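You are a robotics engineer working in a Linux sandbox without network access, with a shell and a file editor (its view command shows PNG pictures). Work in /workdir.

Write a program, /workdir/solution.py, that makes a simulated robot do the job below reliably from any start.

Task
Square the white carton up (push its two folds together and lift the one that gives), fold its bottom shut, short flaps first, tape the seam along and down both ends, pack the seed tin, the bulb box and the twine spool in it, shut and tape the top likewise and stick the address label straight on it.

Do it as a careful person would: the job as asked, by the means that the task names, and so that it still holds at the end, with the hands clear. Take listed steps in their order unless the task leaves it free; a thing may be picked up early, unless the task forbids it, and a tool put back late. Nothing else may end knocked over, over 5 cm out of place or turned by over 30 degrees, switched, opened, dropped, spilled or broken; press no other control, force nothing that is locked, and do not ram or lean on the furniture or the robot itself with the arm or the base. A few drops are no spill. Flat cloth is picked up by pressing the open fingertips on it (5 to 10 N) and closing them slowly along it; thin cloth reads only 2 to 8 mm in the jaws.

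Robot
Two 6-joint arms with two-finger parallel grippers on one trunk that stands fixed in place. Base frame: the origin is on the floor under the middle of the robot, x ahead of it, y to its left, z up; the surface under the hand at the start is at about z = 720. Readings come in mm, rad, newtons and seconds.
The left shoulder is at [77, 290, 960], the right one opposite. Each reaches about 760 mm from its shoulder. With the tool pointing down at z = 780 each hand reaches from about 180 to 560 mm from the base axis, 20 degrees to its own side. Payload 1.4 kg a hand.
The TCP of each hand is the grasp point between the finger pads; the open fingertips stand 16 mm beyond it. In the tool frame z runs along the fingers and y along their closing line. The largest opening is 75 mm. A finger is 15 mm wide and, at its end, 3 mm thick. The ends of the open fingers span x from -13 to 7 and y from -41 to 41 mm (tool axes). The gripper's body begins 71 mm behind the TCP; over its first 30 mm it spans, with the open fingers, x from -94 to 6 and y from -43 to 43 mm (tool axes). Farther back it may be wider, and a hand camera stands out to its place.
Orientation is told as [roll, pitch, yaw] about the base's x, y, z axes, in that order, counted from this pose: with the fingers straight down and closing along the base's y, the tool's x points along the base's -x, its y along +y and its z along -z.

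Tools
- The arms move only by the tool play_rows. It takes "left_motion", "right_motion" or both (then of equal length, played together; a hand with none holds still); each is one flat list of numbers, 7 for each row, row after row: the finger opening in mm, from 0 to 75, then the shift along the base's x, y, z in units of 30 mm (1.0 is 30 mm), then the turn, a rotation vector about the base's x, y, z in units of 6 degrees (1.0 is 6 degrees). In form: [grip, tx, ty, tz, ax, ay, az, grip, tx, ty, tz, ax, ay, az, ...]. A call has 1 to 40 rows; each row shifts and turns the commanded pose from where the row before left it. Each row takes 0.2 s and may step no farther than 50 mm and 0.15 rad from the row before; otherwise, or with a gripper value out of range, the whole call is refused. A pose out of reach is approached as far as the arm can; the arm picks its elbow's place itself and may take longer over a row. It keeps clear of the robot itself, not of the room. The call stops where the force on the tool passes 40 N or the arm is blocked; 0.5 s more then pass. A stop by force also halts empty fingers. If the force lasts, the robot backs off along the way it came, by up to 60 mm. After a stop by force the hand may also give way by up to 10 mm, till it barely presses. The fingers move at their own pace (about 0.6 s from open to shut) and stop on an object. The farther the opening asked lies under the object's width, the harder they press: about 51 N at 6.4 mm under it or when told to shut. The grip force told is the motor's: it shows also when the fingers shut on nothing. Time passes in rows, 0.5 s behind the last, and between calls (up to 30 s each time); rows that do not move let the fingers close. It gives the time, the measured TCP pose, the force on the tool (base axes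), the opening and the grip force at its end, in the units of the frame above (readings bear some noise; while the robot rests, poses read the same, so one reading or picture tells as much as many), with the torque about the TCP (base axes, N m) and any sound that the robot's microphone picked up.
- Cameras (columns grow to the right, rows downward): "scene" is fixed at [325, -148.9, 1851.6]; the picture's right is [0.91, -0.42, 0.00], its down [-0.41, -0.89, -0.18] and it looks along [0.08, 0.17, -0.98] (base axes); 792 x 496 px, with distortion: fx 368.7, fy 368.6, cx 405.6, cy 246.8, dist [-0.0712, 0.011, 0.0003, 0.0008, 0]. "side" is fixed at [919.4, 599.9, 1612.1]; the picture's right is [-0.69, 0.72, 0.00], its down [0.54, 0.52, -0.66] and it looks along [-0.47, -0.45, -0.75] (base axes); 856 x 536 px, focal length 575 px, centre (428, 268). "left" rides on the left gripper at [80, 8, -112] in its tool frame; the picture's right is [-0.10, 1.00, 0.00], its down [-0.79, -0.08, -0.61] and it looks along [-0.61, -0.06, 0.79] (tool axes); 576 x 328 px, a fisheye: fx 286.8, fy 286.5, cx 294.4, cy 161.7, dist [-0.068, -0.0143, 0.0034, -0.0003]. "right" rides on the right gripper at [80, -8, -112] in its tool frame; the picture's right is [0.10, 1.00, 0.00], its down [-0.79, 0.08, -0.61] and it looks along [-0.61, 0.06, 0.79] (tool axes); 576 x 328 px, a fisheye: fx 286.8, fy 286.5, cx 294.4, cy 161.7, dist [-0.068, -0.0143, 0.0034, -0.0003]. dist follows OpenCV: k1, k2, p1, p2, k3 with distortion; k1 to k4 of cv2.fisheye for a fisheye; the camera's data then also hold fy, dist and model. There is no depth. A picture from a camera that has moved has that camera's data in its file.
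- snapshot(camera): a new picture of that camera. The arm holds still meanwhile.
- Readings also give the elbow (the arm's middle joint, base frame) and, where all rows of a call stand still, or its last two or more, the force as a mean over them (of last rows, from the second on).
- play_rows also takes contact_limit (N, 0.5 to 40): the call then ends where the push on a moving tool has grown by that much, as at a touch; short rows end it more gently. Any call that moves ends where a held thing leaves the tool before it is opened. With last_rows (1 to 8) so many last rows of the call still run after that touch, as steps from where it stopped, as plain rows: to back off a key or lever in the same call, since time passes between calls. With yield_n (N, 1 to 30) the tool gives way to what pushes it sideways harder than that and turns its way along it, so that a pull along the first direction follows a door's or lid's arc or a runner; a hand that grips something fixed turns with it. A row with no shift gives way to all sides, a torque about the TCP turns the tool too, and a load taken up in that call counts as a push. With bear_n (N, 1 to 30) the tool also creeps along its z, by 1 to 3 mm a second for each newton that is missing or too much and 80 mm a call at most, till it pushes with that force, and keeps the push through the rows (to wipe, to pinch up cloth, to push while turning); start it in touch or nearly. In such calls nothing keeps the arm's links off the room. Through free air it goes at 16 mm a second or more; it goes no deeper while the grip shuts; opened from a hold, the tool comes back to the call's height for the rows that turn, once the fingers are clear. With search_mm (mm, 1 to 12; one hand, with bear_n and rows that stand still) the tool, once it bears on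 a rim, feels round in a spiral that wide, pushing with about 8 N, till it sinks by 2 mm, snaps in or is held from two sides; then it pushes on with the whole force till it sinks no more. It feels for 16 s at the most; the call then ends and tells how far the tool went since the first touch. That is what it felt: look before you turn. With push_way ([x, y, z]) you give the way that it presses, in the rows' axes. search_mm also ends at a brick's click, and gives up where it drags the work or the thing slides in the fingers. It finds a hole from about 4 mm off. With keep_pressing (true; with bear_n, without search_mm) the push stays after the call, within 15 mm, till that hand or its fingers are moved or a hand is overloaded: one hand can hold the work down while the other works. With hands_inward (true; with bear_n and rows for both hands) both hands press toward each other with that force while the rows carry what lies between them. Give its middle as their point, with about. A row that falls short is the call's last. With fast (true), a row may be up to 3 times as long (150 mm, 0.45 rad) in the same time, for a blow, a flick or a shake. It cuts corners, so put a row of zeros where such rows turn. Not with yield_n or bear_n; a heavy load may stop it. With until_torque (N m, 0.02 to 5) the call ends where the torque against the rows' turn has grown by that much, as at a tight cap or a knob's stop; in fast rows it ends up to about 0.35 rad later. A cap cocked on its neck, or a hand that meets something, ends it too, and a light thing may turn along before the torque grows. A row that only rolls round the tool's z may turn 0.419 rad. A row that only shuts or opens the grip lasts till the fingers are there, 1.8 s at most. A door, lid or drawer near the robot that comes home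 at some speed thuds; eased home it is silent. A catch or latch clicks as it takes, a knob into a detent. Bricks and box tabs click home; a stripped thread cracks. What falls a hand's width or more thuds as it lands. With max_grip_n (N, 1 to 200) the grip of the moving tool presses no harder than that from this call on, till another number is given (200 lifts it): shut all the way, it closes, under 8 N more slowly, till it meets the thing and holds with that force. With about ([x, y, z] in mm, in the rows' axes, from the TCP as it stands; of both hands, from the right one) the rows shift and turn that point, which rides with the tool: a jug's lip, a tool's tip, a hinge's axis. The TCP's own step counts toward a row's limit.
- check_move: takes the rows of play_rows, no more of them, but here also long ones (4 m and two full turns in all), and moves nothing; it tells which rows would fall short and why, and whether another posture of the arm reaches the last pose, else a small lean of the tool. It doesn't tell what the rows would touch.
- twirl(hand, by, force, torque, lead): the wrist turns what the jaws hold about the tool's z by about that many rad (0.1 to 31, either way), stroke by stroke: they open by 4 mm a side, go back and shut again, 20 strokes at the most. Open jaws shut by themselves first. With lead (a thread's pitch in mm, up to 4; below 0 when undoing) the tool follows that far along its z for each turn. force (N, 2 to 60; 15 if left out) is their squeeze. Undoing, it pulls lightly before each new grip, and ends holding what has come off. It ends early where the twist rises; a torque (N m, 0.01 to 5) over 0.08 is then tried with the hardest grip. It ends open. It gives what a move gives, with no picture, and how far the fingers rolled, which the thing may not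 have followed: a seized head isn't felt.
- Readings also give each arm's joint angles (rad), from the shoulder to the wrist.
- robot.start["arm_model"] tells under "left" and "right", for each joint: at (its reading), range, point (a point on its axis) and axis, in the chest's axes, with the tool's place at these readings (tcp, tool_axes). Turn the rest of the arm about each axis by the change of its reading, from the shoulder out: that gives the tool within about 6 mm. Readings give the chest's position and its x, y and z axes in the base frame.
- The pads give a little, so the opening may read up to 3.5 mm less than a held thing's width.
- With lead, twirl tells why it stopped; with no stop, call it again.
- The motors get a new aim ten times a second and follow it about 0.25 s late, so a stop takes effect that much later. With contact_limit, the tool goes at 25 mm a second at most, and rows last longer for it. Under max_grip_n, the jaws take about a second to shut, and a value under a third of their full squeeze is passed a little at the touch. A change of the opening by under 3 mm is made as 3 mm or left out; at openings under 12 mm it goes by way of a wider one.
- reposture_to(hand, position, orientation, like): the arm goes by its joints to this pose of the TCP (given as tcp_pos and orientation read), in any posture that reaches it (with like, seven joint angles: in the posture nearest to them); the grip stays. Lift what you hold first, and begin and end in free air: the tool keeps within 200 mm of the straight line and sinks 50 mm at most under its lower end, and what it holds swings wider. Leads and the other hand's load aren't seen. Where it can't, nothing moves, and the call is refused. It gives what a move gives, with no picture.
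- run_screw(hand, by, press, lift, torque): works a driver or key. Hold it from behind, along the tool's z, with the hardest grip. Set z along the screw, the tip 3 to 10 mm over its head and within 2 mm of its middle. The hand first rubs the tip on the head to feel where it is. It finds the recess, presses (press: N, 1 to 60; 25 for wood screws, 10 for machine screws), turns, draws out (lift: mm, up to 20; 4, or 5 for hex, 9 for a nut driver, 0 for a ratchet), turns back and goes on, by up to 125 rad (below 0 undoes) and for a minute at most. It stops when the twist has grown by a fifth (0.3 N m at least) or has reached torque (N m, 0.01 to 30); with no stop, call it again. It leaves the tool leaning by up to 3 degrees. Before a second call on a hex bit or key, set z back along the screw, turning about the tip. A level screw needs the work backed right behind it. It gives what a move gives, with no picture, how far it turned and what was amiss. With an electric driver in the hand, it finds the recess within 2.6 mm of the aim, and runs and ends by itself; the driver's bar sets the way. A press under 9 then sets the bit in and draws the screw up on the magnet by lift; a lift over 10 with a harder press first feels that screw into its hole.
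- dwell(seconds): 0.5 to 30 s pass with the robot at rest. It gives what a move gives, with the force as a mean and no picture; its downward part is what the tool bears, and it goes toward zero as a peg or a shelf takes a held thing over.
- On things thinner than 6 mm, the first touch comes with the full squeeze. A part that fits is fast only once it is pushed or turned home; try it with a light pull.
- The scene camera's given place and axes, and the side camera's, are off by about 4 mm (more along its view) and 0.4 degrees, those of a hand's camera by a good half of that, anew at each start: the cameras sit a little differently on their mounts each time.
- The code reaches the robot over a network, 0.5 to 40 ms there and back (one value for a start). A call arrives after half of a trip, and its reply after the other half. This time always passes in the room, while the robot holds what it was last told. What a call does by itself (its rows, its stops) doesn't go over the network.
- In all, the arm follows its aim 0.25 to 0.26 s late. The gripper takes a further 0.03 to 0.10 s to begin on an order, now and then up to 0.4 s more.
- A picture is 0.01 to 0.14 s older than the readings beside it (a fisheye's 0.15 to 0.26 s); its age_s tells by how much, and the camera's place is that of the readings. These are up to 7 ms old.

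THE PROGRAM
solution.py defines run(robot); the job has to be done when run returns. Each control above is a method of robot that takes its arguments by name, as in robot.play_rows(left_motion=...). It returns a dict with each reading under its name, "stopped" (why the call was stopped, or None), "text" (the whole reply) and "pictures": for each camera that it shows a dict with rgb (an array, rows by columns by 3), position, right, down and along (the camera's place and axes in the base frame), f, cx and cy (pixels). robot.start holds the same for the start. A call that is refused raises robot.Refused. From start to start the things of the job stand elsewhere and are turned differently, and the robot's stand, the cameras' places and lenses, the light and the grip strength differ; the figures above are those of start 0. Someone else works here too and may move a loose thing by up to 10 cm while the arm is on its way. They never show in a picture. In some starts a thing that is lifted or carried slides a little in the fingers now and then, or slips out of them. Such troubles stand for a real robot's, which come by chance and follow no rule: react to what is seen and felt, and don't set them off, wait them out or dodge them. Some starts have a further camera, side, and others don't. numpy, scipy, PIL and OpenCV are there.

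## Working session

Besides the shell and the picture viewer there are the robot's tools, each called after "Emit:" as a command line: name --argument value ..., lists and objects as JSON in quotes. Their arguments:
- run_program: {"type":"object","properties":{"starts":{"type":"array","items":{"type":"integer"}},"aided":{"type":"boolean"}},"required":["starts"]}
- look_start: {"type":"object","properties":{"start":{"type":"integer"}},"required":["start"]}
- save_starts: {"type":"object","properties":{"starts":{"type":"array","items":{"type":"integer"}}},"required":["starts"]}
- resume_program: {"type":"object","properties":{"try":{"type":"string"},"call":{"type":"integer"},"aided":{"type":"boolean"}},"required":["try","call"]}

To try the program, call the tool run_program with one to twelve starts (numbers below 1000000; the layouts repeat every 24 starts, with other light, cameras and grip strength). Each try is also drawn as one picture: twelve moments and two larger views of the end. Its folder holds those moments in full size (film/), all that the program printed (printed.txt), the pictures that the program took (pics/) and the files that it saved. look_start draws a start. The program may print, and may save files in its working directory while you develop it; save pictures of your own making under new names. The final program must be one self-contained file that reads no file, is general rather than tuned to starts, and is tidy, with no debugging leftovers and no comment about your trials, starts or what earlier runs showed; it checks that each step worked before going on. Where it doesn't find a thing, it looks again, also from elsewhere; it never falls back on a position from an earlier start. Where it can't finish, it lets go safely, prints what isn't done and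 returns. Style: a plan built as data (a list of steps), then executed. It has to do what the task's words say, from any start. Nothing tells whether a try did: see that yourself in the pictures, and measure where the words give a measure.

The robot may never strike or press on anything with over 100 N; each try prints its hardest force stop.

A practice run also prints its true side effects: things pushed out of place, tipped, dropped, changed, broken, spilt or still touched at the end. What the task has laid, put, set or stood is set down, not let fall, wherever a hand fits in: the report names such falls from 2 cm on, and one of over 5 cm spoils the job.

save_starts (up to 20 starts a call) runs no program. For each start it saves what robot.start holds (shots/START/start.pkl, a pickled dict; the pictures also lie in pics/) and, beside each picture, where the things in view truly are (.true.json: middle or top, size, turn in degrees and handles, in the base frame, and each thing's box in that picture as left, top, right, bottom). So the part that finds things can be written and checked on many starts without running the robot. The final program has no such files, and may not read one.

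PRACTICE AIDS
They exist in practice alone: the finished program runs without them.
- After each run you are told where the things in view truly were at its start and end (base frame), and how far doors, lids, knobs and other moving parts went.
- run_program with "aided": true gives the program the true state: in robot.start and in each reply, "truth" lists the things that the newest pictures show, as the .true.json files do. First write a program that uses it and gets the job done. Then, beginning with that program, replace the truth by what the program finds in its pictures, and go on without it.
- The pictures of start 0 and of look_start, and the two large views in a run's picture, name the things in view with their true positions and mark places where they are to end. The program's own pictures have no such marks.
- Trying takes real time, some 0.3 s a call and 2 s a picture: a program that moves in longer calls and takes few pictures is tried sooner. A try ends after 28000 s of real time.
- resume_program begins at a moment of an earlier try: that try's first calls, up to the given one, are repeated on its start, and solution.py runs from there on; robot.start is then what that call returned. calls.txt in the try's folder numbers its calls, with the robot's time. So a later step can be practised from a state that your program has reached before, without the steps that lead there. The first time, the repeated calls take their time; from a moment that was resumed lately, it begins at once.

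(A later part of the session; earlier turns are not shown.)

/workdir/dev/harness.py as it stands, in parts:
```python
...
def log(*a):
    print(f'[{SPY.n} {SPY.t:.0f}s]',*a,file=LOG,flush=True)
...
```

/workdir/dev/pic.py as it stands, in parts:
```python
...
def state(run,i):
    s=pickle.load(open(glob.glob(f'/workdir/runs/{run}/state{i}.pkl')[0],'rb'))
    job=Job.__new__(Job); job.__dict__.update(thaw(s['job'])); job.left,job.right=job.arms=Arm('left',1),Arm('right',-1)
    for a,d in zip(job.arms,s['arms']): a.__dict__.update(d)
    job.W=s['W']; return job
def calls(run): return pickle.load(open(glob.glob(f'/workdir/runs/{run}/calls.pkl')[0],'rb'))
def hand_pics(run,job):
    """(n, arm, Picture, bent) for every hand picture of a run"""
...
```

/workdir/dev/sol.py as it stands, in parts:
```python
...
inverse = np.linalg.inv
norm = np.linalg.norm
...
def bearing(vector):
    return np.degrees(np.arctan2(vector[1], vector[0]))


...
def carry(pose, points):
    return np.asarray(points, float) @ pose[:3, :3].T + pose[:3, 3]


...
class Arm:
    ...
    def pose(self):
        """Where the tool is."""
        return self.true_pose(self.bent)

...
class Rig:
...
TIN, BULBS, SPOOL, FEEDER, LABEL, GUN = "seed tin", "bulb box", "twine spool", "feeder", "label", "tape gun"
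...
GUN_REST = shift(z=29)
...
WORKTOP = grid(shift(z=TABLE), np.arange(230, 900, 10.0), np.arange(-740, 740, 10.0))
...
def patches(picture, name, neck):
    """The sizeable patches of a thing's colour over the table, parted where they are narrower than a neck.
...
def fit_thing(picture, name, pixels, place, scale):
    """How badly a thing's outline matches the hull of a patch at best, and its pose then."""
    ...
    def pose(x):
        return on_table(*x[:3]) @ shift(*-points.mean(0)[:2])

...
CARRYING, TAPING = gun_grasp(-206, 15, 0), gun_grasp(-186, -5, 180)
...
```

Emit:
run_program --starts '[100,102,104,105,106,108,109,111,115,117,118,25]' --aided true

```text
start 100: the program ran to its end; ended at 274 s after 177 calls; force stops 0; side effects: none; picture: runs/097_start100/film.png
truly, at the start (base frame, mm): white carton middle [464.0, 109.0, 722.0], turned -79.0 degrees; seed tin middle [451.0, -280.0, 734.0], turned 61.0 degrees; white carton inside top [420.0, 101.0, 798.0], turned -79.0 degrees; bulb box middle [578.0, -450.0, 740.0], turned 148.0 degrees; twine spool middle [512.0, 491.0, 740.0], turned 147.0 degrees; address label middle [551.0, -254.0, 795.0], turned -90.0 degrees; white carton left bottom flap middle [375.0, 123.0, 728.0], turned to 0.0 degrees (shut 90.0, open 0.0); white carton front bottom flap middle [377.0, 93.0, 722.0], turned to 0.0 degrees (shut 90.0, open 0.0); white carton left wall middle [459.0, 139.0, 728.0], turned to 2.0 degrees (shut 90.0, open 0.0); white carton left top flap middle [542.0, 154.0, 728.0], turned to 0.0 degrees (shut 90.0, open 0.0); white carton front top flap middle [551.0, 125.0, 722.0], turned to 0.0 degrees (shut 90.0, open 0.0); white carton back bottom flap middle [404.0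, -55.0, 731.0], turned to 0.0 degrees (shut 90.0, open 0.0); white carton back wall middle [492.0, -38.0, 731.0], turned to 178.0 degrees (shut 90.0, open 0.0); red tape gun middle [549.0, 337.0, 749.0], turned 4.0 degrees; white carton right bottom flap middle [414.0, -84.0, 724.0], turned to -0.0 degrees (shut 90.0, open 0.0); white carton right wall middle [497.0, -68.0, 724.0], turned to 2.0 degrees (shut 90.0, open 0.0)
truly, at the end (base frame, mm): white carton middle [464.0, 109.0, 722.0], turned -79.0 degrees; seed tin middle [451.0, -280.0, 734.0], turned 61.0 degrees; white carton inside top [420.0, 101.0, 798.0], turned -79.0 degrees; bulb box middle [578.0, -450.0, 740.0], turned 148.0 degrees; twine spool middle [512.0, 491.0, 740.0], turned 147.0 degrees; address label middle [551.0, -254.0, 795.0], turned -90.0 degrees
truly, parts that move: white carton left bottom flap turns from 90 (shut) to 0 (open) degrees: 0 at the start, 0 to 0 on the way, 0 at the end; white carton front bottom flap turns from 90 (shut) to 0 (open) degrees: 0 at the start, 0 to 0 on the way, 0 at the end; white carton left wall turns from 90 (shut) to 0 (open) degrees: 2 at the start, 2 to 2 on the way, 2 at the end; white carton left top flap turns from 90 (shut) to 0 (open) degrees: 0 at the start, 0 to 0 on the way, 0 at the end; white carton front top flap turns from 90 (shut) to 0 (open) degrees: 0 at the start, 0 to 0 on the way, 0 at the end; white carton back bottom flap turns from 90 (shut) to 0 (open) degrees: 0 at the start, 0 to 0 on the way, 0 at the end; white carton back wall turns from 90 (shut) to 0 (open) degrees: 178 at the start, 178 to 178 on the way, 178 at the end; white carton right bottom flap turns from 90 (shut) to 0 (open) degrees: -0 at the start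, -0 to -0 on the way, -0 at the end
Trying to make room beside the seed tin: the seed tin could not be taken.
Trying to make room beside the seed tin: the seed tin could not be taken.
Trying to make room beside the seed tin: the seed tin could not be taken.
Trying to make room beside the seed tin: the seed tin could not be taken.
EXC 3 the seed tin could not be taken

start 102: the program ran to its end; ended at 232 s after 171 calls; force stops 0; side effects: none; picture: runs/097_start102/film.png
truly, at the start (base frame, mm): seed tin middle [413.0, -216.0, 734.0], turned -72.0 degrees; white carton inside top [385.0, 129.0, 798.0], turned -96.0 degrees; bulb box middle [447.0, -394.0, 740.0], turned 91.0 degrees; twine spool middle [469.0, 547.0, 740.0], turned 65.0 degrees; address label middle [522.0, -238.0, 795.0], turned -105.0 degrees; white carton left bottom flap middle [348.0, 163.0, 728.0], turned to 0.0 degrees (shut 90.0, open 0.0); white carton front bottom flap middle [341.0, 134.0, 722.0], turned to 0.0 degrees (shut 90.0, open 0.0); white carton left wall middle [432.0, 155.0, 728.0], turned to 2.0 degrees (shut 90.0, open 0.0); white carton left top flap middle [517.0, 146.0, 728.0], turned to 0.0 degrees (shut 90.0, open 0.0); white carton front top flap middle [518.0, 116.0, 722.0], turned to 0.0 degrees (shut 90.0, open 0.0); white carton back bottom flap middle [326.0, -15.0, 731.0], turned to 0.0 degrees (shut 90.0, open 0.0); white carton back wall middle [414.0, -24.0, 731.0], turned to 178.0 degrees (shut 90.0, open 0.0); white carton right bottom flap middle [327.0, -46.0, 724.0], turned to -0.0 degrees (shut 90.0, open 0.0); white carton right wall middle [411.0, -54.0, 724.0], turned to 2.0 degrees (shut 90.0, open 0.0); white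 carton back top flap middle [503.0, -33.0, 731.0], turned to 0.0 degrees (shut 90.0, open 0.0); red tape gun middle [580.0, 356.0, 749.0], turned 7.0 degrees
truly, at the end (base frame, mm): seed tin middle [413.0, -216.0, 734.0], turned -72.0 degrees; white carton inside top [385.0, 129.0, 798.0], turned -96.0 degrees; bulb box middle [447.0, -394.0, 740.0], turned 91.0 degrees; twine spool middle [469.0, 547.0, 740.0], turned 65.0 degrees; address label middle [522.0, -238.0, 795.0], turned -105.0 degrees
truly, parts that move: white carton left bottom flap turns from 90 (shut) to 0 (open) degrees: 0 at the start, 0 to 0 on the way, 0 at the end; white carton front bottom flap turns from 90 (shut) to 0 (open) degrees: 0 at the start, 0 to 0 on the way, 0 at the end; white carton left wall turns from 90 (shut) to 0 (open) degrees: 2 at the start, 2 to 2 on the way, 2 at the end; white carton left top flap turns from 90 (shut) to 0 (open) degrees: 0 at the start, 0 to 0 on the way, 0 at the end; white carton front top flap turns from 90 (shut) to 0 (open) degrees: 0 at the start, 0 to 0 on the way, 0 at the end; white carton back bottom flap turns from 90 (shut) to 0 (open) degrees: 0 at the start, 0 to 0 on the way, 0 at the end; white carton back wall turns from 90 (shut) to 0 (open) degrees: 178 at the start, 178 to 178 on the way, 178 at the end; white carton right bottom flap turns from 90 (shut) to 0 (open) degrees: -0 at the start, -0 to -0 on the way, -0 at the end
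Trying to make room beside the seed tin: the seed tin could not be taken.
Trying to make room beside the seed tin: the seed tin could not be taken.
Trying to make room beside the seed tin: the seed tin could not be taken.
Trying to make room beside the seed tin: the seed tin could not be taken.
EXC 3 the seed tin could not be taken

start 104: the program ran to its end; ended at 1679 s after 674 calls; force stops 0; side effects: none; picture: runs/097_start104/film.png
truly, at the start (base frame, mm): white carton middle [505.0, 93.0, 722.0], turned -85.0 degrees; seed tin middle [451.0, -278.0, 734.0], turned 120.0 degrees; white carton inside top [460.0, 89.0, 798.0], turned -85.0 degrees; bulb box middle [532.0, -479.0, 740.0], turned 95.0 degrees; twine spool middle [502.0, 512.0, 740.0], turned -156.0 degrees; address label middle [565.0, -285.0, 795.0], turned -101.0 degrees; white carton back bottom flap middle [429.0, -64.0, 731.0], turned to 0.0 degrees (shut 90.0, open 0.0); white carton back wall middle [518.0, -56.0, 731.0], turned to 178.0 degrees (shut 90.0, open 0.0); white carton front bottom flap middle [416.0, 86.0, 722.0], turned to 0.0 degrees (shut 90.0, open 0.0); label feeder middle [591.0, -290.0, 757.0], turned -101.0 degrees; white carton back top flap middle [606.0, -49.0, 731.0], turned to 0.0 degrees (shut 90.0, open 0.0); white carton left bottom flap middle [418.0, 116.0, 728.0], turned to 0.0 degrees (shut 90.0, open 0.0); white carton left wall middle [502.0, 123.0, 728.0], turned to 2.0 degrees (shut 90.0, open 0.0); white carton front top flap middle [593.0, 101.0, 722.0], turned to 0.0 degrees (shut 90.0, open 0.0); white carton left top flap middle [587.0, 130.0, 728.0], turned to 0.0 degrees (shut 90.0, open 0.0); red tape gun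 middle [629.0, 357.0, 749.0], turned -1.0 degrees
truly, at the end (base frame, mm): white carton middle [549.0, -34.0, 772.0], turned -132.0 degrees; seed tin middle [488.0, 75.0, 741.0], turned -131.0 degrees; white carton inside top [492.0, 17.0, 728.0], turned -132.0 degrees; bulb box middle [551.0, 21.0, 747.0], turned -133.0 degrees; twine spool middle [470.0, -20.0, 747.0], turned -70.0 degrees; address label middle [517.0, -3.0, 825.0], turned -42.0 degrees
truly, parts that move: white carton back bottom flap turns from 90 (shut) to 0 (open) degrees: 0 at the start, -3.6 to 90.3 on the way, 90 at the end; white carton back wall turns from 90 (shut) to 0 (open) degrees: 178 at the start, 45 to 178 on the way, 90.4 at the end; white carton front bottom flap turns from 90 (shut) to 0 (open) degrees: 0 at the start, -3.5 to 90.3 on the way, 90 at the end; white carton back top flap turns from 90 (shut) to 0 (open) degrees: 0 at the start, -11.7 to 90.3 on the way, 90.2 at the end; white carton left bottom flap turns from 90 (shut) to 0 (open) degrees: 0 at the start, -0.8 to 113.5 on the way, 89.7 at the end; white carton left wall turns from 90 (shut) to 0 (open) degrees: 2 at the start, 2 to 135 on the way, 89.6 at the end; white carton front top flap turns from 90 (shut) to 0 (open) degrees: 0 at the start, -1.9 to 90.3 on the way, 90.3 at the end; white carton left top flap turns from 90 (shut) to 0 (open) degrees: 0 at the start, -0.6 to 104.3 on the way, 89.9 at the end

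start 105: the program ran to its end; ended at 426 s after 177 calls; force stops 1, the hardest at 40 N; side effects: none; picture: runs/097_start105/film.png
truly, at the start (base frame, mm): white carton middle [463.0, 48.0, 722.0], turned -80.0 degrees; seed tin middle [467.0, -377.0, 734.0], turned -94.0 degrees; white carton inside top [419.0, 40.0, 798.0], turned -80.0 degrees; bulb box middle [556.0, -482.0, 740.0], turned -179.0 degrees; twine spool middle [499.0, 547.0, 740.0], turned 79.0 degrees; address label middle [635.0, -251.0, 795.0], turned -99.0 degrees; white carton left bottom flap middle [374.0, 63.0, 728.0], turned to 0.0 degrees (shut 90.0, open 0.0); white carton front bottom flap middle [376.0, 33.0, 722.0], turned to 0.0 degrees (shut 90.0, open 0.0); white carton left wall middle [458.0, 78.0, 728.0], turned to 2.0 degrees (shut 90.0, open 0.0); white carton left top flap middle [542.0, 92.0, 728.0], turned to 0.0 degrees (shut 90.0, open 0.0); white carton back bottom flap middle [401.0, -115.0, 731.0], turned to 0.0 degrees (shut 90.0, open 0.0); white carton front top flap middle [551.0, 63.0, 722.0], turned to 0.0 degrees (shut 90.0, open 0.0); white carton back wall middle [489.0, -100.0, 731.0], turned to 178.0 degrees (shut 90.0, open 0.0); white carton right bottom flap middle [410.0, -144.0, 724.0], turned to -0.0 degrees (shut 90.0, open 0.0); white carton right wall middle [494.0, -130.0, 724.0], turned to 2.0 degrees (shut 90.0, open 0.0); white carton back top flap middle [577.0, -85.0, 731.0], turned to 0.0 degrees (shut 90.0, open 0.0)
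truly, at the end (base frame, mm): white carton middle [556.0, 175.0, 722.0], turned -92.0 degrees; seed tin middle [467.0, -377.0, 734.0], turned -94.0 degrees; white carton inside top [511.0, 177.0, 798.0], turned -92.0 degrees; bulb box middle [556.0, -482.0, 740.0], turned -179.0 degrees; twine spool middle [499.0, 547.0, 740.0], turned 79.0 degrees; address label middle [635.0, -251.0, 795.0], turned -99.0 degrees; red tape gun middle [409.0, 466.0, 749.0], turned -74.0 degrees; white carton left bottom flap middle [474.0, 268.0, 797.0], turned to 0.3 degrees (shut 90.0, open 0.0)
truly, parts that move: white carton left bottom flap turns from 90 (shut) to 0 (open) degrees: 0 at the start, 0 to 0.3 on the way, 0.3 at the end; white carton front bottom flap turns from 90 (shut) to 0 (open) degrees: 0 at the start, -0.1 to 0.4 on the way, 0.4 at the end; white carton left wall turns from 90 (shut) to 0 (open) degrees: 2 at the start, 2 to 135 on the way, 77.6 at the end; white carton left top flap turns from 90 (shut) to 0 (open) degrees: 0 at the start, 0 to 0 on the way, 0 at the end; white carton back bottom flap turns from 90 (shut) to 0 (open) degrees: 0 at the start, 0 to 0 on the way, 0 at the end; white carton front top flap turns from 90 (shut) to 0 (open) degrees: 0 at the start, 0 to 0.6 on the way, 0.5 at the end; white carton back wall turns from 90 (shut) to 0 (open) degrees: 178 at the start, 45 to 178 on the way, 102.4 at the end; white carton right bottom flap turns from 90 (shut) to 0 (open) degrees: -0 at the start, -0 to -0 on the way, -0 at the end
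Trying to square the carton up: the carton did not open.
Trying to square the carton up: stopped in row 4 (left hand): the force on the tool passed its limit at 40 N (the readings are from after the stop); the commanded pose is now the measured one.
Trying to square the carton up: the right hand cannot reach [572.  85. 758.].
Trying to square the carton up: the carton is not to be seen.
EXC 7 the carton is not to be seen

start 106: the program ran to its end; ended at 1473 s after 554 calls; force stops 0; side effects: none; picture: runs/097_start106/film.png
truly, at the start (base frame, mm): white carton middle [455.0, 11.0, 722.0], turned 9.0 degrees; seed tin middle [441.0, -344.0, 734.0], turned -172.0 degrees; white carton inside top [461.0, -33.0, 798.0], turned 9.0 degrees; bulb box middle [530.0, -476.0, 740.0], turned 168.0 degrees; twine spool middle [412.0, 457.0, 740.0], turned -125.0 degrees; address label middle [489.0, -203.0, 795.0], turned -99.0 degrees; white carton left top flap middle [412.0, 91.0, 728.0], turned to 0.0 degrees (shut 90.0, open 0.0); label feeder middle [515.0, -207.0, 757.0], turned -99.0 degrees; white carton front top flap middle [442.0, 99.0, 722.0], turned to 0.0 degrees (shut 90.0, open 0.0); white carton left bottom flap middle [438.0, -77.0, 728.0], turned to 0.0 degrees (shut 90.0, open 0.0); white carton left wall middle [425.0, 7.0, 728.0], turned to 2.0 degrees (shut 90.0, open 0.0); white carton front bottom flap middle [468.0, -77.0, 722.0], turned to 0.0 degrees (shut 90.0, open 0.0); white carton back top flap middle [590.0, 121.0, 731.0], turned to 0.0 degrees (shut 90.0, open 0.0); red tape gun middle [542.0, 273.0, 749.0], turned 18.0 degrees; white carton back wall middle [603.0, 33.0, 731.0], turned to 178.0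 degrees (shut 90.0, open 0.0); white carton right top flap middle [620.0, 122.0, 724.0], turned to -0.0 degrees (shut 90.0, open 0.0)
truly, at the end (base frame, mm): white carton middle [531.0, 44.0, 772.0], turned -126.0 degrees; seed tin middle [459.0, 146.0, 741.0], turned -124.0 degrees; white carton inside top [469.0, 90.0, 728.0], turned -126.0 degrees; bulb box middle [527.0, 99.0, 747.0], turned -128.0 degrees; twine spool middle [457.0, 47.0, 747.0], turned -96.0 degrees; address label middle [489.0, -203.0, 795.0], turned -99.0 degrees; red tape gun middle [493.0, 555.0, 749.0], turned -30.0 degrees
truly, parts that move: white carton left top flap turns from 90 (shut) to 0 (open) degrees: 0 at the start, -4.1 to 2.7 on the way, -1.4 at the end; white carton front top flap turns from 90 (shut) to 0 (open) degrees: 0 at the start, 0 to 18.3 on the way, 3.2 at the end; white carton left bottom flap turns from 90 (shut) to 0 (open) degrees: 0 at the start, -2.8 to 112.8 on the way, 89.7 at the end; white carton left wall turns from 90 (shut) to 0 (open) degrees: 2 at the start, 2 to 135 on the way, 89.6 at the end; white carton front bottom flap turns from 90 (shut) to 0 (open) degrees: 0 at the start, -3.6 to 90.3 on the way, 90 at the end; white carton back top flap turns from 90 (shut) to 0 (open) degrees: 0 at the start, -1.6 to 2.8 on the way, -0.5 at the end; white carton back wall turns from 90 (shut) to 0 (open) degrees: 178 at the start, 45 to 178 on the way, 90.4 at the end; white carton right top flap turns from 90 (shut) to 0 (open) degrees: -0 at the start, -0.7 to 1.2 on the way, 0.5 at the end
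Trying to crease the short bottom flaps: the carton would not come to its place.
Trying to crease the short top flaps: a flap jams.
Trying to crease the short top flaps: a flap jams.
Trying to crease the short top flaps: a flap jams.
Trying to crease the short top flaps: a flap jams.
EXC 19 a flap jams

start 108: the program ran to its end; ended at 1629 s after 654 calls; force stops 0; side effects: none; picture: runs/097_start108/film.png
truly, at the start (base frame, mm): white carton middle [451.0, 19.0, 722.0], turned -93.0 degrees; seed tin middle [394.0, -359.0, 734.0], turned -97.0 degrees; white carton inside top [406.0, 21.0, 798.0], turned -93.0 degrees; bulb box middle [353.0, -528.0, 740.0], turned -63.0 degrees; twine spool middle [355.0, 427.0, 740.0], turned 58.0 degrees; address label middle [557.0, -312.0, 795.0], turned -61.0 degrees; red tape gun middle [495.0, 256.0, 749.0], turned -3.0 degrees; label feeder middle [580.0, -299.0, 757.0], turned -61.0 degrees
truly, at the end (base frame, mm): seed tin middle [493.0, 89.0, 741.0], turned -132.0 degrees; white carton inside top [492.0, 32.0, 728.0], turned -134.0 degrees; twine spool middle [478.0, -8.0, 747.0], turned 109.0 degrees; address label middle [510.0, 11.0, 825.0], turned -44.0 degrees
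truly, parts that move: white carton left wall turns from 90 (shut) to 0 (open) degrees: 2 at the start, 2 to 135 on the way, 89.6 at the end; white carton left bottom flap turns from 90 (shut) to 0 (open) degrees: 0 at the start, -0.6 to 119.4 on the way, 89.7 at the end; white carton left top flap turns from 90 (shut) to 0 (open) degrees: 0 at the start, -1.4 to 107 on the way, 89.9 at the end; white carton front bottom flap turns from 90 (shut) to 0 (open) degrees: 0 at the start, -3.6 to 90.3 on the way, 90 at the end; white carton front top flap turns from 90 (shut) to 0 (open) degrees: 0 at the start, -0.2 to 90.3 on the way, 90.2 at the end; white carton back wall turns from 90 (shut) to 0 (open) degrees: 178 at the start, 45 to 178 on the way, 90.4 at the end; white carton back bottom flap turns from 90 (shut) to 0 (open) degrees: 0 at the start, -4.4 to 90.3 on the way, 90 at the end; white carton back top flap turns from 90 (shut) to 0 (open) degrees: 0 at the start, -13.2 to 90.3 on the way, 90.2 at the end

start 109: the program ran to its end; ended at 1815 s after 767 calls; force stops 0; side effects: none; picture: runs/097_start109/film.png
truly, at the start (base frame, mm): seed tin middle [359.0, -512.0, 734.0], turned -133.0 degrees; white carton inside top [358.0, 2.0, 798.0], turned -92.0 degrees; bulb box middle [345.0, -626.0, 740.0], turned 168.0 degrees; twine spool middle [380.0, 401.0, 740.0], turned 134.0 degrees; address label middle [553.0, -380.0, 795.0], turned -79.0 degrees; white carton left bottom flap middle [319.0, 33.0, 728.0], turned to 0.0 degrees (shut 90.0, open 0.0); white carton front bottom flap middle [314.0, 3.0, 722.0], turned to 0.0 degrees (shut 90.0, open 0.0); white carton back bottom flap middle [310.0, -147.0, 731.0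], turned to 0.0 degrees (shut 90.0, open 0.0); white carton right wall middle [398.0, -180.0, 724.0], turned to 2.0 degrees (shut 90.0, open 0.0); white carton left wall middle [404.0, 31.0, 728.0], turned to 2.0 degrees (shut 90.0, open 0.0); white carton back wall middle [399.0, -149.0, 731.0], turned to 178.0 degrees (shut 90.0, open 0.0); white carton left top flap middle [489.0, 28.0, 728.0], turned to 0.0 degrees (shut 90.0, open 0.0); white carton right top flap middle [483.0, -182.0, 724.0], turned to -0.0 degrees (shut 90.0, open 0.0); white carton front top flap middle [492.0, -2.0, 722.0], turned to 0.0 degrees (shut 90.0, open 0.0); white carton back top flap middle [488.0, -152.0, 731.0], turned to 0.0 degrees (shut 90.0, open 0.0); red tape gun middle [442.0, 209.0, 749.0], turned 9.0 degrees
truly, at the end (base frame, mm): white carton middle [544.0, -35.0, 772.0], turned -133.0 degrees; address label middle [507.0, -3.0, 825.0], turned -45.0 degrees
truly, parts that move: white carton left bottom flap turns from 90 (shut) to 0 (open) degrees: 0 at the start, -0.6 to 112.4 on the way, 89.7 at the end; white carton front bottom flap turns from 90 (shut) to 0 (open) degrees: 0 at the start, -3.5 to 90.3 on the way, 90 at the end; white carton back bottom flap turns from 90 (shut) to 0 (open) degrees: 0 at the start, -4.6 to 90.3 on the way, 90 at the end; white carton right wall turns from 90 (shut) to 0 (open) degrees: 2 at the start, 2 to 135 on the way, 89.8 at the end; white carton left wall turns from 90 (shut) to 0 (open) degrees: 2 at the start, 2 to 135 on the way, 89.8 at the end; white carton back wall turns from 90 (shut) to 0 (open) degrees: 178 at the start, 45 to 178 on the way, 90.2 at the end; white carton left top flap turns from 90 (shut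) to 0 (open) degrees: 0 at the start, -2 to 108 on the way, 89.9 at the end; white carton right top flap turns from 90 (shut) to 0 (open) degrees: -0 at the start, -1.4 to 111.4 on the way, 89.9 at the end
Trying to lay the tape gun ready: stopped in row 6 (left hand): the held thing left the tool; the commanded pose is now the measured one.
Trying to tape the bottom: the tape gun has slid in the fingers.
Trying to tape the bottom: stopped in row 9 (left hand): the held thing left the tool; the commanded pose is now the measured one.
Trying to tape the top: the tape gun has slid in the fingers.

start 111: the program ran to its end; ended at 1607 s after 661 calls; force stops 1, the hardest at 40 N; side effects: none; picture: runs/097_start111/film.png
truly, at the start (base frame, mm): seed tin middle [386.0, -279.0, 734.0], turned -1.0 degrees; white carton inside top [460.0, 63.0, 798.0], turned -108.0 degrees; bulb box middle [480.0, -520.0, 740.0], turned -143.0 degrees; twine spool middle [379.0, 464.0, 740.0], turned -179.0 degrees; address label middle [575.0, -276.0, 795.0], turned -105.0 degrees; white carton left bottom flap middle [431.0, 104.0, 728.0], turned to 0.0 degrees (shut 90.0, open 0.0); white carton front bottom flap middle [418.0, 77.0, 722.0], turned to 0.0 degrees (shut 90.0, open 0.0); white carton back bottom flap middle [372.0, -66.0, 731.0], turned to 0.0 degrees (shut 90.0, open 0.0); white carton left wall middle [512.0, 78.0, 728.0], turned to 2.0 degrees (shut 90.0, open 0.0); white carton right bottom flap middle [367.0, -95.0, 724.0], turned to -0.0 degrees (shut 90.0, open 0.0); white carton back wall middle [457.0, -93.0, 731.0], turned to 178.0 degrees (shut 90.0, open 0.0); white carton right wall middle [447.0, -122.0, 724.0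], turned to 2.0 degrees (shut 90.0, open 0.0); white carton left top flap middle [593.0, 52.0, 728.0], turned to 0.0 degrees (shut 90.0, open 0.0); white carton front top flap middle [587.0, 22.0, 722.0], turned to 0.0 degrees (shut 90.0, open 0.0); red tape gun middle [513.0, 306.0, 749.0], turned 8.0 degrees; white carton back top flap middle [541.0, -120.0, 731.0], turned to 0.0 degrees (shut 90.0, open 0.0)
truly, at the end (base frame, mm): white carton middle [553.0, -34.0, 772.0], turned -133.0 degrees; seed tin middle [497.0, 76.0, 741.0], turned 47.0 degrees; white carton inside top [497.0, 18.0, 728.0], turned -133.0 degrees; bulb box middle [559.0, 24.0, 747.0], turned -134.0 degrees; twine spool middle [483.0, -26.0, 747.0], turned 170.0 degrees; address label middle [523.0, -4.0, 825.0], turned -43.0 degrees
truly, parts that move: white carton left bottom flap turns from 90 (shut) to 0 (open) degrees: 0 at the start, -0.3 to 110.2 on the way, 89.7 at the end; white carton front bottom flap turns from 90 (shut) to 0 (open) degrees: 0 at the start, -1.6 to 90.3 on the way, 90 at the end; white carton back bottom flap turns from 90 (shut) to 0 (open) degrees: 0 at the start, 0 to 90.3 on the way, 90 at the end; white carton left wall turns from 90 (shut) to 0 (open) degrees: 2 at the start, 2 to 133.6 on the way, 89.7 at the end; white carton right bottom flap turns from 90 (shut) to 0 (open) degrees: -0 at the start, -1.1 to 111.4 on the way, 89.7 at the end; white carton back wall turns from 90 (shut) to 0 (open) degrees: 178 at the start, 46.4 to 178 on the way, 90.3 at the end; white carton right wall turns from 90 (shut) to 0 (open) degrees: 2 at the start, 2 to 133.4 on the way, 89.7 at the end; white carton left top flap turns from 90 (shut) to 0 (open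) degrees: 0 at the start, -1 to 106.3 on the way, 90 at the end
Trying to square the carton up: stopped in row 17 (left hand): the force on the tool passed its limit at 40 N (the readings are from after the stop); the commanded pose is now the measured one.

start 115: the program ran to its end; ended at 1669 s after 698 calls; force stops 0; side effects: none; picture: runs/097_start115/film.png
truly, at the start (base frame, mm): seed tin middle [418.0, -224.0, 734.0], turned -169.0 degrees; white carton inside top [460.0, 102.0, 798.0], turned -86.0 degrees; bulb box middle [420.0, -497.0, 740.0], turned 85.0 degrees; twine spool middle [372.0, 351.0, 740.0], turned 73.0 degrees; address label middle [604.0, -345.0, 795.0], turned -91.0 degrees; white carton left bottom flap middle [417.0, 129.0, 728.0], turned to 0.0 degrees (shut 90.0, open 0.0); white carton front bottom flap middle [416.0, 99.0, 722.0], turned to 0.0 degrees (shut 90.0, open 0.0); white carton back bottom flap middle [427.0, -50.0, 731.0], turned to 0.0 degrees (shut 90.0, open 0.0); white carton right bottom flap middle [433.0, -80.0, 724.0], turned to -0.0 degrees (shut 90.0, open 0.0); white carton left wall middle [502.0, 136.0, 728.0], turned to 2.0 degrees (shut 90.0, open 0.0); white carton back wall middle [515.0, -44.0, 731.0], turned to 178.0 degrees (shut 90.0, open 0.0); white carton right wall middle [517.0, -74.0, 724.0], turned to 2.0 degrees (shut 90.0, open 0.0); white carton left top flap middle [587.0, 142.0, 728.0], turned to 0.0 degrees (shut 90.0, open 0.0); white carton front top flap middle [593.0, 112.0, 722.0], turned to 0.0 degrees (shut 90.0, open 0.0); white carton back top flap middle [604.0, -38.0, 731.0], turned to 0.0 degrees (shut 90.0, open 0.0)
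truly, at the end (base frame, mm): white carton middle [546.0, -35.0, 772.0], turned -134.0 degrees; address label middle [515.0, -4.0, 825.0], turned -44.0 degrees
truly, parts that move: white carton left bottom flap turns from 90 (shut) to 0 (open) degrees: 0 at the start, -1 to 113.5 on the way, 89.7 at the end; white carton front bottom flap turns from 90 (shut) to 0 (open) degrees: 0 at the start, -3.6 to 90.3 on the way, 90 at the end; white carton back bottom flap turns from 90 (shut) to 0 (open) degrees: 0 at the start, -4.5 to 90.3 on the way, 90 at the end; white carton right bottom flap turns from 90 (shut) to 0 (open) degrees: -0 at the start, -1.4 to 103.4 on the way, 89.7 at the end; white carton left wall turns from 90 (shut) to 0 (open) degrees: 2 at the start, 2 to 135 on the way, 89.7 at the end; white carton back wall turns from 90 (shut) to 0 (open) degrees: 178 at the start, 45 to 178 on the way, 90.3 at the end; white carton right wall turns from 90 (shut) to 0 (open) degrees: 2 at the start, 2 to 135 on the way, 89.7 at the end; white carton left top flap turns from 90 (shut) to 0 (open) degrees: 0 at the start, -0.6 to 106.4 on the way, 89.9 at the end
Trying to tape the top: the tape gun has slid in the fingers.

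start 117: the program ran to its end; ended at 1918 s after 799 calls; force stops 0; side effects: none; picture: runs/097_start117/film.png
truly, at the start (base frame, mm): white carton middle [451.0, 109.0, 722.0], turned -12.0 degrees; seed tin middle [434.0, -164.0, 734.0], turned 99.0 degrees; white carton inside top [442.0, 65.0, 798.0], turned -12.0 degrees; bulb box middle [419.0, -459.0, 740.0], turned -116.0 degrees; twine spool middle [430.0, 461.0, 740.0], turned -89.0 degrees; address label middle [577.0, -232.0, 795.0], turned -122.0 degrees; white carton left wall middle [421.0, 115.0, 728.0], turned to 2.0 degrees (shut 90.0, open 0.0); white carton left bottom flap middle [404.0, 31.0, 728.0], turned to 0.0 degrees (shut 90.0, open 0.0); white carton left top flap middle [438.0, 198.0, 728.0], turned to 0.0 degrees (shut 90.0, open 0.0); white carton front bottom flap middle [433.0, 22.0, 722.0], turned to 0.0 degrees (shut 90.0, open 0.0); white carton front top flap middle [468.0, 196.0, 722.0], turned to 0.0 degrees (shut 90.0, open 0.0); white carton back wall middle [598.0, 79.0, 731.0], turned to 178.0 degrees (shut 90.0, open 0.0); white carton back bottom flap middle [580.0, -8.0, 731.0], turned to 0.0 degrees (shut 90.0, open 0.0); red tape gun middle [514.0, 304.0, 749.0], turned 10.0 degrees; white carton back top flap middle [615.0, 166.0, 731.0], turned to 0.0 degrees (shut 90.0, open 0.0); white carton right bottom flap middle [610.0, -11.0, 724.0], turned to -0.0 degrees (shut 90.0, open 0.0)
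truly, at the end (base frame, mm): white carton middle [703.0, 148.0, 772.0], turned -138.0 degrees; address label middle [577.0, -232.0, 795.0], turned -122.0 degrees; red tape gun middle [552.0, 515.0, 749.0], turned -41.0 degrees
truly, parts that move: white carton left wall turns from 90 (shut) to 0 (open) degrees: 2 at the start, 2 to 135 on the way, 89.8 at the end; white carton left bottom flap turns from 90 (shut) to 0 (open) degrees: 0 at the start, -0.3 to 114 on the way, 89.7 at the end; white carton left top flap turns from 90 (shut) to 0 (open) degrees: 0 at the start, -0.7 to 106.2 on the way, 89.9 at the end; white carton front bottom flap turns from 90 (shut) to 0 (open) degrees: 0 at the start, -3.2 to 90.3 on the way, 90 at the end; white carton front top flap turns from 90 (shut) to 0 (open) degrees: 0 at the start, -1.8 to 90.3 on the way, 90.2 at the end; white carton back wall turns from 90 (shut) to 0 (open) degrees: 178 at the start, 45 to 178 on the way, 90.2 at the end; white carton back bottom flap turns from 90 (shut) to 0 (open) degrees: 0 at the start, -4.7 to 90.3 on the way, 90 at the end; white carton back top flap turns from 90 (shut) to 0 (open) degrees: 0 at the start, -4.6 to 90.3 on the way, 90.1 at the end
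Trying to tape the bottom: the tape gun has slid in the fingers.
Trying to pack the seed tin: a finger came down on the seed tin.
Trying to tape the top: no tape comes off the gun.
Trying to tape the top: the tape gun has slid in the fingers.
Trying to tape the top: the left hand cannot reach [764. 314. 982.].
Trying to tape the top: the left hand cannot reach [764. 313. 981.].
EXC 23 the left hand cannot reach [764. 313. 981.]

start 118: the program ran to its end; ended at 1771 s after 736 calls; force stops 0; side effects: none; picture: runs/097_start118/film.png
truly, at the start (base frame, mm): seed tin middle [417.0, -321.0, 734.0], turned -76.0 degrees; white carton inside top [472.0, 28.0, 798.0], turned -120.0 degrees; bulb box middle [399.0, -470.0, 740.0], turned -121.0 degrees; twine spool middle [445.0, 415.0, 740.0], turned 30.0 degrees; address label middle [599.0, -338.0, 795.0], turned -64.0 degrees; white carton front bottom flap middle [433.0, 50.0, 722.0], turned to 0.0 degrees (shut 90.0, open 0.0); white carton right bottom flap middle [347.0, -108.0, 724.0], turned to -0.0 degrees (shut 90.0, open 0.0); white carton left bottom flap middle [452.0, 75.0, 728.0], turned to 0.0 degrees (shut 90.0, open 0.0); white carton back bottom flap middle [359.0, -80.0, 731.0], turned to 0.0 degrees (shut 90.0, open 0.0); white carton back wall middle [436.0, -124.0, 731.0], turned to 178.0 degrees (shut 90.0, open 0.0); white carton back top flap middle [513.0, -168.0, 731.0], turned to 0.0 degrees (shut 90.0, open 0.0); white carton left wall middle [525.0, 32.0, 728.0], turned to 2.0 degrees (shut 90.0, open 0.0); white carton left top flap middle [599.0, -10.0, 728.0], turned to 0.0 degrees (shut 90.0, open 0.0); white carton front top flap middle [588.0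, -38.0, 722.0], turned to 0.0 degrees (shut 90.0, open 0.0); label feeder middle [622.0, -327.0, 757.0], turned -64.0 degrees; red tape gun middle [593.0, 272.0, 749.0], turned -9.0 degrees
truly, at the end (base frame, mm): white carton middle [554.0, -27.0, 772.0], turned -133.0 degrees; seed tin middle [501.0, 85.0, 741.0], turned -133.0 degrees; bulb box middle [557.0, 29.0, 747.0], turned -135.0 degrees; twine spool middle [481.0, -16.0, 747.0], turned 15.0 degrees; address label middle [519.0, 11.0, 825.0], turned -43.0 degrees
truly, parts that move: white carton front bottom flap turns from 90 (shut) to 0 (open) degrees: 0 at the start, -3.3 to 90.3 on the way, 90 at the end; white carton right bottom flap turns from 90 (shut) to 0 (open) degrees: -0 at the start, -2.3 to 119 on the way, 89.7 at the end; white carton left bottom flap turns from 90 (shut) to 0 (open) degrees: 0 at the start, -0.6 to 110.2 on the way, 89.7 at the end; white carton back bottom flap turns from 90 (shut) to 0 (open) degrees: 0 at the start, -4.2 to 90.3 on the way, 90 at the end; white carton back wall turns from 90 (shut) to 0 (open) degrees: 178 at the start, 45 to 178 on the way, 90.3 at the end; white carton back top flap turns from 90 (shut) to 0 (open) degrees: 0 at the start, -6.8 to 90.3 on the way, 90.2 at the end; white carton left wall turns from 90 (shut) to 0 (open) degrees: 2 at the start, 2 to 135 on the way, 89.7 at the end; white carton left top flap turns from 90 (shut) to 0 (open) degrees: 0 at the start, -1.9 to 105 on the way, 90 at the end
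Trying to tape the bottom: the tape gun has slid in the fingers.
Trying to tape the bottom: the tape gun has slid in the fingers.
Trying to pack the seed tin: stopped in row 6 (right hand): the held thing left the tool; the commanded pose is now the measured one.

start 25: the program ran to its end; ended at 1605 s after 657 calls; force stops 0; side effects: none; picture: runs/097_start25/film.png
truly, at the start (base frame, mm): white carton middle [498.0, 91.0, 722.0], turned -101.0 degrees; seed tin middle [368.0, -335.0, 734.0], turned -170.0 degrees; white carton inside top [454.0, 100.0, 798.0], turned -101.0 degrees; bulb box middle [335.0, -456.0, 740.0], turned -159.0 degrees; twine spool middle [312.0, 447.0, 740.0], turned -155.0 degrees; address label middle [505.0, -320.0, 795.0], turned -90.0 degrees; red tape gun middle [464.0, 304.0, 749.0], turned 10.0 degrees; label feeder middle [531.0, -320.0, 757.0], turned -90.0 degrees; white carton left bottom flap middle [420.0, 137.0, 728.0], turned to 0.0 degrees (shut 90.0, open 0.0)
truly, at the end (base frame, mm): white carton middle [566.0, -52.0, 772.0], turned -130.0 degrees; address label middle [530.0, -25.0, 825.0], turned -41.0 degrees; red tape gun middle [466.0, 303.0, 749.0], turned 10.0 degrees
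truly, parts that move: white carton left bottom flap turns from 90 (shut) to 0 (open) degrees: 0 at the start, -0.7 to 117.5 on the way, 89.7 at the end; white carton left wall turns from 90 (shut) to 0 (open) degrees: 2 at the start, 2 to 135 on the way, 89.7 at the end; white carton front bottom flap turns from 90 (shut) to 0 (open) degrees: 0 at the start, -3.3 to 90.3 on the way, 90 at the end; white carton left top flap turns from 90 (shut) to 0 (open) degrees: 0 at the start, -1.4 to 106.4 on the way, 89.9 at the end; white carton front top flap turns from 90 (shut) to 0 (open) degrees: 0 at the start, -1.2 to 90.2 on the way, 90.2 at the end; white carton back wall turns from 90 (shut) to 0 (open) degrees: 178 at the start, 45 to 178 on the way, 90.3 at the end; white carton back bottom flap turns from 90 (shut) to 0 (open) degrees: 0 at the start, -3.9 to 90.3 on the way, 90 at the end; white carton back top flap turns from 90 (shut) to 0 (open) degrees: 0 at the start, -13.2 to 90.3 on the way, 90.2 at the end
Trying to fold the long top flaps: the flaps spring up too far.
```

```bash
cd /workdir/dev
for s in 104 108 109 111 115 117 118 25; do echo $s $(grep "hub" ../runs/097_start$s/log.txt | awk '{print substr($1,2)":"$NF}'); done; grep hub ../runs/097_start118/log.txt | head -8; OMP_NUM_THREADS=1 python3 - <<'E'
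from pic import *
ims=[]
for run in ('097_start100','097_start102'):
    j=state(run,3)
    for n,a,p,b,w in hand_pics(run,j)[-1:]:
        table = WORKTOP.reshape(-1, 3) + 25 * Z; sc=norm(table - p.pose[:3, 3], axis=1)
        print(n,norm(j.things[TIN][:3,3]+25*Z-p.pose[:3,3])/sc.min(),[[(round(e,1),q[:2,3].round()) for e,q in (fit_thing(p,TIN,*x) for x in patches(p,TIN,neck))] for neck in (0,14)])
E
```

```text
104 283:34.5] 286:0.25 295:0.25 310:0.25 568:2.25 571:0.0 580:0.0 595:0.0
108 272:33.8] 275:0.0 284:0.25 299:0.5 547:0.25 550:0.25 560:0.5 575:0.5
109 279:34.8] 282:0.0 291:3.25 320:1.0 323:0.25 351:1.5 354:0.25 363:0.25 378:0.25 628:1.0 631:0.0 640:0.0 655:3.25 681:0.5 684:0.0 691:0.25
111 284:36.5] 287:0.0 296:0.25 311:0.0 556:2.0 559:0.0 568:0.25 583:0.25
115 279:35.2] 282:0.25 291:0.25 306:0.25 555:1.25 558:0.25 567:0.25 582:2.75 606:0.25 609:0.0 616:0.0
117 291:37.5] 294:0.0 303:1.5 325:1.25 328:0.25 337:0.25 352:0.25 625:0.75 628:0.25 637:0.25 652:0.25 683:2.5 686:0.0 695:2.25 722:1.75 725:0.5 734:0.5 766:0.75 769:0.25 778:0.25
118 261:] 264:0.25 273:3.25 297:1.0 300:0.25 309:0.0 324:2.0 349:1.75 352:0.0 360:0.0 632:0.75 635:0.0 645:0.0 660:0.0
25 259:33.2] 262:0.25 271:0.25 286:0.25 552:0.75 555:0.25 564:0.25 579:0.25
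[261 611s] hub [36.8 37.8 38.2 38.2 37.8 37.  22. ] 
[264 615s] hub [37.  37.8 38.  38.2 38.  37.  22. ] 0.25
[273 642s] hub [33.8 34.5 34.5 34.8 34.5 34.8 22. ] 3.25
[297 682s] hub [36.  36.5 37.  37.  37.  36.  22. ] 1.0
[300 686s] hub [36.  36.8 37.  37.2 36.8 36.  22. ] 0.25
[309 711s] hub [35.8 36.5 37.  37.2 37.  35.8 22. ] 0.0
[324 748s] hub [34.8 34.8 35.  34.8 34.5 34.  22. ] 2.0
[349 793s] hub [37.  38.2 39.  39.5 39.  37.5 22. ] 1.75
170 3.1223895124655923 [[], []]
164 3.1685017098005117 [[], []]
```

```bash
cd /workdir/dev; cat > d17.py <<'E'
from pic import *
import sys,re
for run in sys.argv[1:]:
    j=state(run,5); a=j.left; H={int(l.split()[0][1:]):l.split('hub')[1].strip() for l in open(f'/workdir/runs/{run}/log.txt') if ' hub ' in l}
    for n,name,k,r in calls(run):
        if name!='snapshot': last=r
        elif n in H:
            t=[t for t in r['truth'] if 'gun' in t['name']]
            if not t: continue
            t=t[0]; a.load=(4*(t['centre'][2]>755),carry(inverse(TAPING),(-125,42,29))); a.joints=np.delete(last['left_joint angles'],2); a.way=np.zeros(6)
            G=inverse(GUN_REST)@TAPING@inverse(a.pose)@j.W; c,h=carry(G,t['centre']),carry(G,t['handles'][0]); d=c-h
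            v=np.array(re.findall(r'[\d.]+',H[n]),float)
            print(run[9:],n,'REF' if t['centre'][2]<755 else '   ',c.round(),'pitch %.1f yaw %.1f'%(np.degrees(np.arctan2(d[2],d[0])),bearing(d)),'tilt',t['tilt'],v[:6].tolist(),v[-1])
E
OMP_NUM_THREADS=1 python3 d17.py 097_start118 097_start109 097_start117 097_start115
```

```text
118 261 REF [-143.   51.    2.] pitch 0.0 yaw 11.0 tilt 0 [36.8, 37.8, 38.2, 38.2, 37.8, 37.0] 22.0
118 264     [-142.   50.    2.] pitch -0.3 yaw 10.9 tilt 0 [37.0, 37.8, 38.0, 38.2, 38.0, 37.0] 0.25
118 273     [-145.   60.   -5.] pitch -3.8 yaw 9.8 tilt 93 [33.8, 34.5, 34.5, 34.8, 34.5, 34.8] 3.25
118 297 REF [-142.   51.    0.] pitch -0.1 yaw 11.0 tilt 0 [36.0, 36.5, 37.0, 37.0, 37.0, 36.0] 1.0
118 300     [-141.   51.    2.] pitch 0.2 yaw 10.9 tilt 0 [36.0, 36.8, 37.0, 37.2, 36.8, 36.0] 0.25
118 309     [-144.   60.   -3.] pitch -1.7 yaw 9.9 tilt 91 [35.8, 36.5, 37.0, 37.2, 37.0, 35.8] 0.0
118 324     [-141.   61.   -3.] pitch -1.4 yaw 9.9 tilt 92 [34.8, 34.8, 35.0, 34.8, 34.5, 34.0] 2.0
118 349 REF [-145.   50.   -0.] pitch -0.3 yaw 11.0 tilt 0 [37.0, 38.2, 39.0, 39.5, 39.0, 37.5] 1.75
118 352     [-144.   50.    0.] pitch 0.0 yaw 11.0 tilt 0 [36.8, 38.0, 39.0, 39.5, 39.0, 37.5] 0.0
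118 360     [-146.   60.   -4.] pitch -2.5 yaw 9.5 tilt 91 [36.5, 38.2, 39.0, 39.2, 39.0, 38.0] 0.0
118 632 REF [-145.   50.   -0.] pitch 0.1 yaw 10.8 tilt 0 [36.0, 38.2, 39.8, 40.0, 40.0, 39.0] 0.75
118 635     [-145.   50.   -1.] pitch -0.4 yaw 11.1 tilt 0 [36.2, 38.2, 39.8, 40.2, 40.0, 38.5] 0.0
118 645     [-150.   59.   -5.] pitch -1.3 yaw 9.8 tilt 91 [36.2, 38.2, 39.5, 40.0, 40.0, 38.8] 0.0
118 660     [-147.   59.   -6.] pitch -1.9 yaw 9.6 tilt 92 [36.2, 38.2, 39.8, 40.0, 40.0, 38.2] 0.0
109 279 REF [-145.   48.    0.] pitch -0.1 yaw 10.9 tilt 0 [36.0, 35.5, 35.5, 35.0, 35.0, 35.0] 34.8
109 282     [-144.   49.    0.] pitch -0.0 yaw 11.0 tilt 0 [35.8, 35.5, 35.5, 35.0, 34.5, 34.5] 0.0
109 291     [-144.   56.   -4.] pitch -5.8 yaw 9.9 tilt 95 [32.0, 32.0, 32.0, 32.2, 32.0, 33.0] 3.25
109 320 REF [-143.   48.    1.] pitch 0.0 yaw 10.4 tilt 0 [35.2, 34.8, 34.0, 34.0, 33.5, 34.2] 1.0
109 323     [-143.   49.   -0.] pitch 0.1 yaw 11.1 tilt 0 [35.2, 34.8, 34.2, 34.0, 33.8, 33.8] 0.25
109 351 REF [-145.   47.   -0.] pitch 0.1 yaw 10.6 tilt 0 [36.0, 36.0, 35.8, 36.0, 36.0, 35.8] 1.5
109 354     [-146.   49.   -1.] pitch -0.5 yaw 11.0 tilt 0 [36.2, 36.2, 36.0, 35.8, 35.8, 35.5] 0.25
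109 363     [-146.   56.   -1.] pitch -2.0 yaw 10.0 tilt 92 [36.0, 36.2, 36.0, 35.8, 35.5, 35.2] 0.25
109 378     [-145.   57.   -3.] pitch -2.1 yaw 10.1 tilt 91 [36.2, 36.5, 36.0, 35.8, 35.5, 35.2] 0.25
109 628 REF [-143.   48.    0.] pitch 0.0 yaw 11.4 tilt 0 [36.5, 36.0, 35.5, 34.5, 34.8, 34.5] 1.0
109 631     [-143.   48.    1.] pitch 0.3 yaw 10.8 tilt 0 [36.5, 36.0, 35.5, 34.8, 34.8, 34.2] 0.0
109 640     [-145.   53.    1.] pitch -1.8 yaw 10.3 tilt 91 [36.5, 36.0, 35.5, 34.5, 34.5, 33.8] 0.0
109 655     [-140.   56.   -3.] pitch -1.4 yaw 9.6 tilt 92 [34.2, 32.8, 31.8, 31.5, 31.2, 31.2] 3.25
109 681 REF [-144.   48.   -1.] pitch -0.1 yaw 11.0 tilt 0 [35.5, 35.2, 35.0, 34.8, 34.0, 34.0] 0.5
109 684     [-144.   49.   -2.] pitch 0.1 yaw 11.2 tilt 0 [35.5, 35.2, 35.0, 34.8, 34.5, 34.2] 0.0
109 691     [-144.   55.   -5.] pitch -1.7 yaw 10.0 tilt 92 [35.5, 35.2, 34.8, 34.5, 34.2, 34.2] 0.25
117 291 REF [-150.   50.    3.] pitch 0.0 yaw 11.5 tilt 0 [39.2, 40.0, 40.8, 40.8, 39.5, 38.2] 37.5
117 294     [-147.   51.    2.] pitch 0.1 yaw 10.6 tilt 0 [39.2, 40.0, 40.8, 40.5, 39.8, 39.0] 0.0
117 303     [-147.   55.   -5.] pitch -2.5 yaw 9.7 tilt 92 [37.0, 38.2, 38.2, 39.2, 38.8, 37.8] 1.5
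117 325 REF [-149.   50.   -0.] pitch -0.2 yaw 10.6 tilt 0 [37.0, 38.0, 39.2, 39.5, 39.5, 38.8] 1.25
117 328     [-148.   50.   -2.] pitch -0.2 yaw 10.7 tilt 1 [36.5, 38.5, 39.2, 39.5, 38.8, 38.5] 0.25
117 337     [-147.   55.   -6.] pitch -0.5 yaw 10.1 tilt 91 [36.8, 38.2, 39.0, 39.5, 39.0, 38.2] 0.25
117 352     [-146.   57.   -7.] pitch -0.6 yaw 10.8 tilt 90 [37.0, 38.2, 39.0, 39.5, 39.0, 38.2] 0.25
117 625 REF [-149.   50.   -4.] pitch -0.4 yaw 11.0 tilt 0 [35.2, 37.0, 38.5, 38.8, 38.5, 38.0] 0.75
117 628     [-150.   52.   -4.] pitch 0.1 yaw 11.6 tilt 1 [35.2, 37.5, 38.2, 39.2, 39.0, 38.0] 0.25
117 637     [-149.   53.   -8.] pitch -0.2 yaw 10.3 tilt 90 [35.5, 37.0, 38.2, 39.0, 39.0, 38.0] 0.25
117 652     [-148.   56.  -11.] pitch -0.4 yaw 10.7 tilt 91 [35.0, 37.0, 38.2, 38.8, 39.0, 38.2] 0.25
117 683 REF [-151.   50.    0.] pitch -0.2 yaw 11.3 tilt 0 [38.2, 39.8, 41.2, 41.2, 41.0, 39.8] 2.5
117 686     [-150.   51.   -0.] pitch 0.1 yaw 11.1 tilt 0 [38.2, 40.2, 40.8, 41.2, 40.5, 39.8] 0.0
117 695     [-151.   51.   -7.] pitch -3.7 yaw 10.5 tilt 93 [35.0, 37.2, 38.2, 39.2, 39.0, 38.2] 2.25
117 722 REF [-147.   50.    1.] pitch 0.3 yaw 11.2 tilt 0 [37.0, 38.5, 38.2, 39.2, 39.0, 38.2] 1.75
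117 725     [-147.   51.    0.] pitch 0.4 yaw 11.1 tilt 0 [37.2, 38.0, 39.0, 38.2, 38.8, 37.8] 0.5
117 734     [-149.   51.   -3.] pitch -0.3 yaw 9.4 tilt 91 [37.5, 38.0, 39.0, 39.0, 38.8, 37.8] 0.5
117 766 REF [-149.   50.   -2.] pitch 0.1 yaw 10.6 tilt 0 [35.8, 37.5, 38.5, 39.2, 39.0, 38.5] 0.75
117 769     [-148.   52.   -2.] pitch 0.1 yaw 10.9 tilt 0 [35.5, 37.5, 38.2, 39.2, 39.0, 37.8] 0.25
117 778     [-149.   51.   -6.] pitch -0.4 yaw 10.1 tilt 91 [36.0, 37.2, 38.5, 39.0, 38.8, 38.2] 0.25
115 279 REF [-144.   50.   -3.] pitch 0.1 yaw 11.3 tilt 0 [34.8, 35.2, 35.8, 35.5, 35.8, 35.5] 35.2
115 282     [-144.   50.   -5.] pitch 0.0 yaw 11.1 tilt 0 [35.2, 35.5, 35.8, 36.0, 35.5, 35.8] 0.25
115 291     [-144.   56.   -7.] pitch -0.8 yaw 9.9 tilt 91 [35.0, 35.5, 35.5, 35.8, 36.0, 35.2] 0.25
115 306     [-144.   59.   -8.] pitch -1.0 yaw 10.4 tilt 91 [34.8, 35.2, 35.8, 35.8, 35.5, 35.8] 0.25
115 555 REF [-144.   49.    0.] pitch 0.0 yaw 10.7 tilt 0 [36.8, 37.0, 37.0, 37.0, 37.0, 36.0] 1.25
115 558     [-144.   50.    1.] pitch 0.2 yaw 10.7 tilt 0 [36.8, 37.0, 37.2, 37.2, 37.0, 36.5] 0.25
115 567     [-146.   54.   -2.] pitch -1.0 yaw 10.1 tilt 91 [36.8, 37.2, 37.0, 37.2, 36.8, 36.0] 0.25
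115 582     [-141.   58.   -4.] pitch -1.4 yaw 10.2 tilt 91 [35.5, 34.8, 34.2, 33.8, 33.0, 33.5] 2.75
115 606 REF [-145.   49.   -0.] pitch -0.1 yaw 10.6 tilt 0 [36.5, 36.8, 36.8, 36.8, 36.8, 36.2] 0.25
115 609     [-142.   50.    0.] pitch 0.1 yaw 10.3 tilt 0 [36.8, 36.8, 36.8, 36.8, 36.8, 36.2] 0.0
115 616     [-145.   58.   -4.] pitch -1.1 yaw 10.6 tilt 91 [36.5, 36.8, 36.8, 36.8, 36.5, 36.2] 0.0
```

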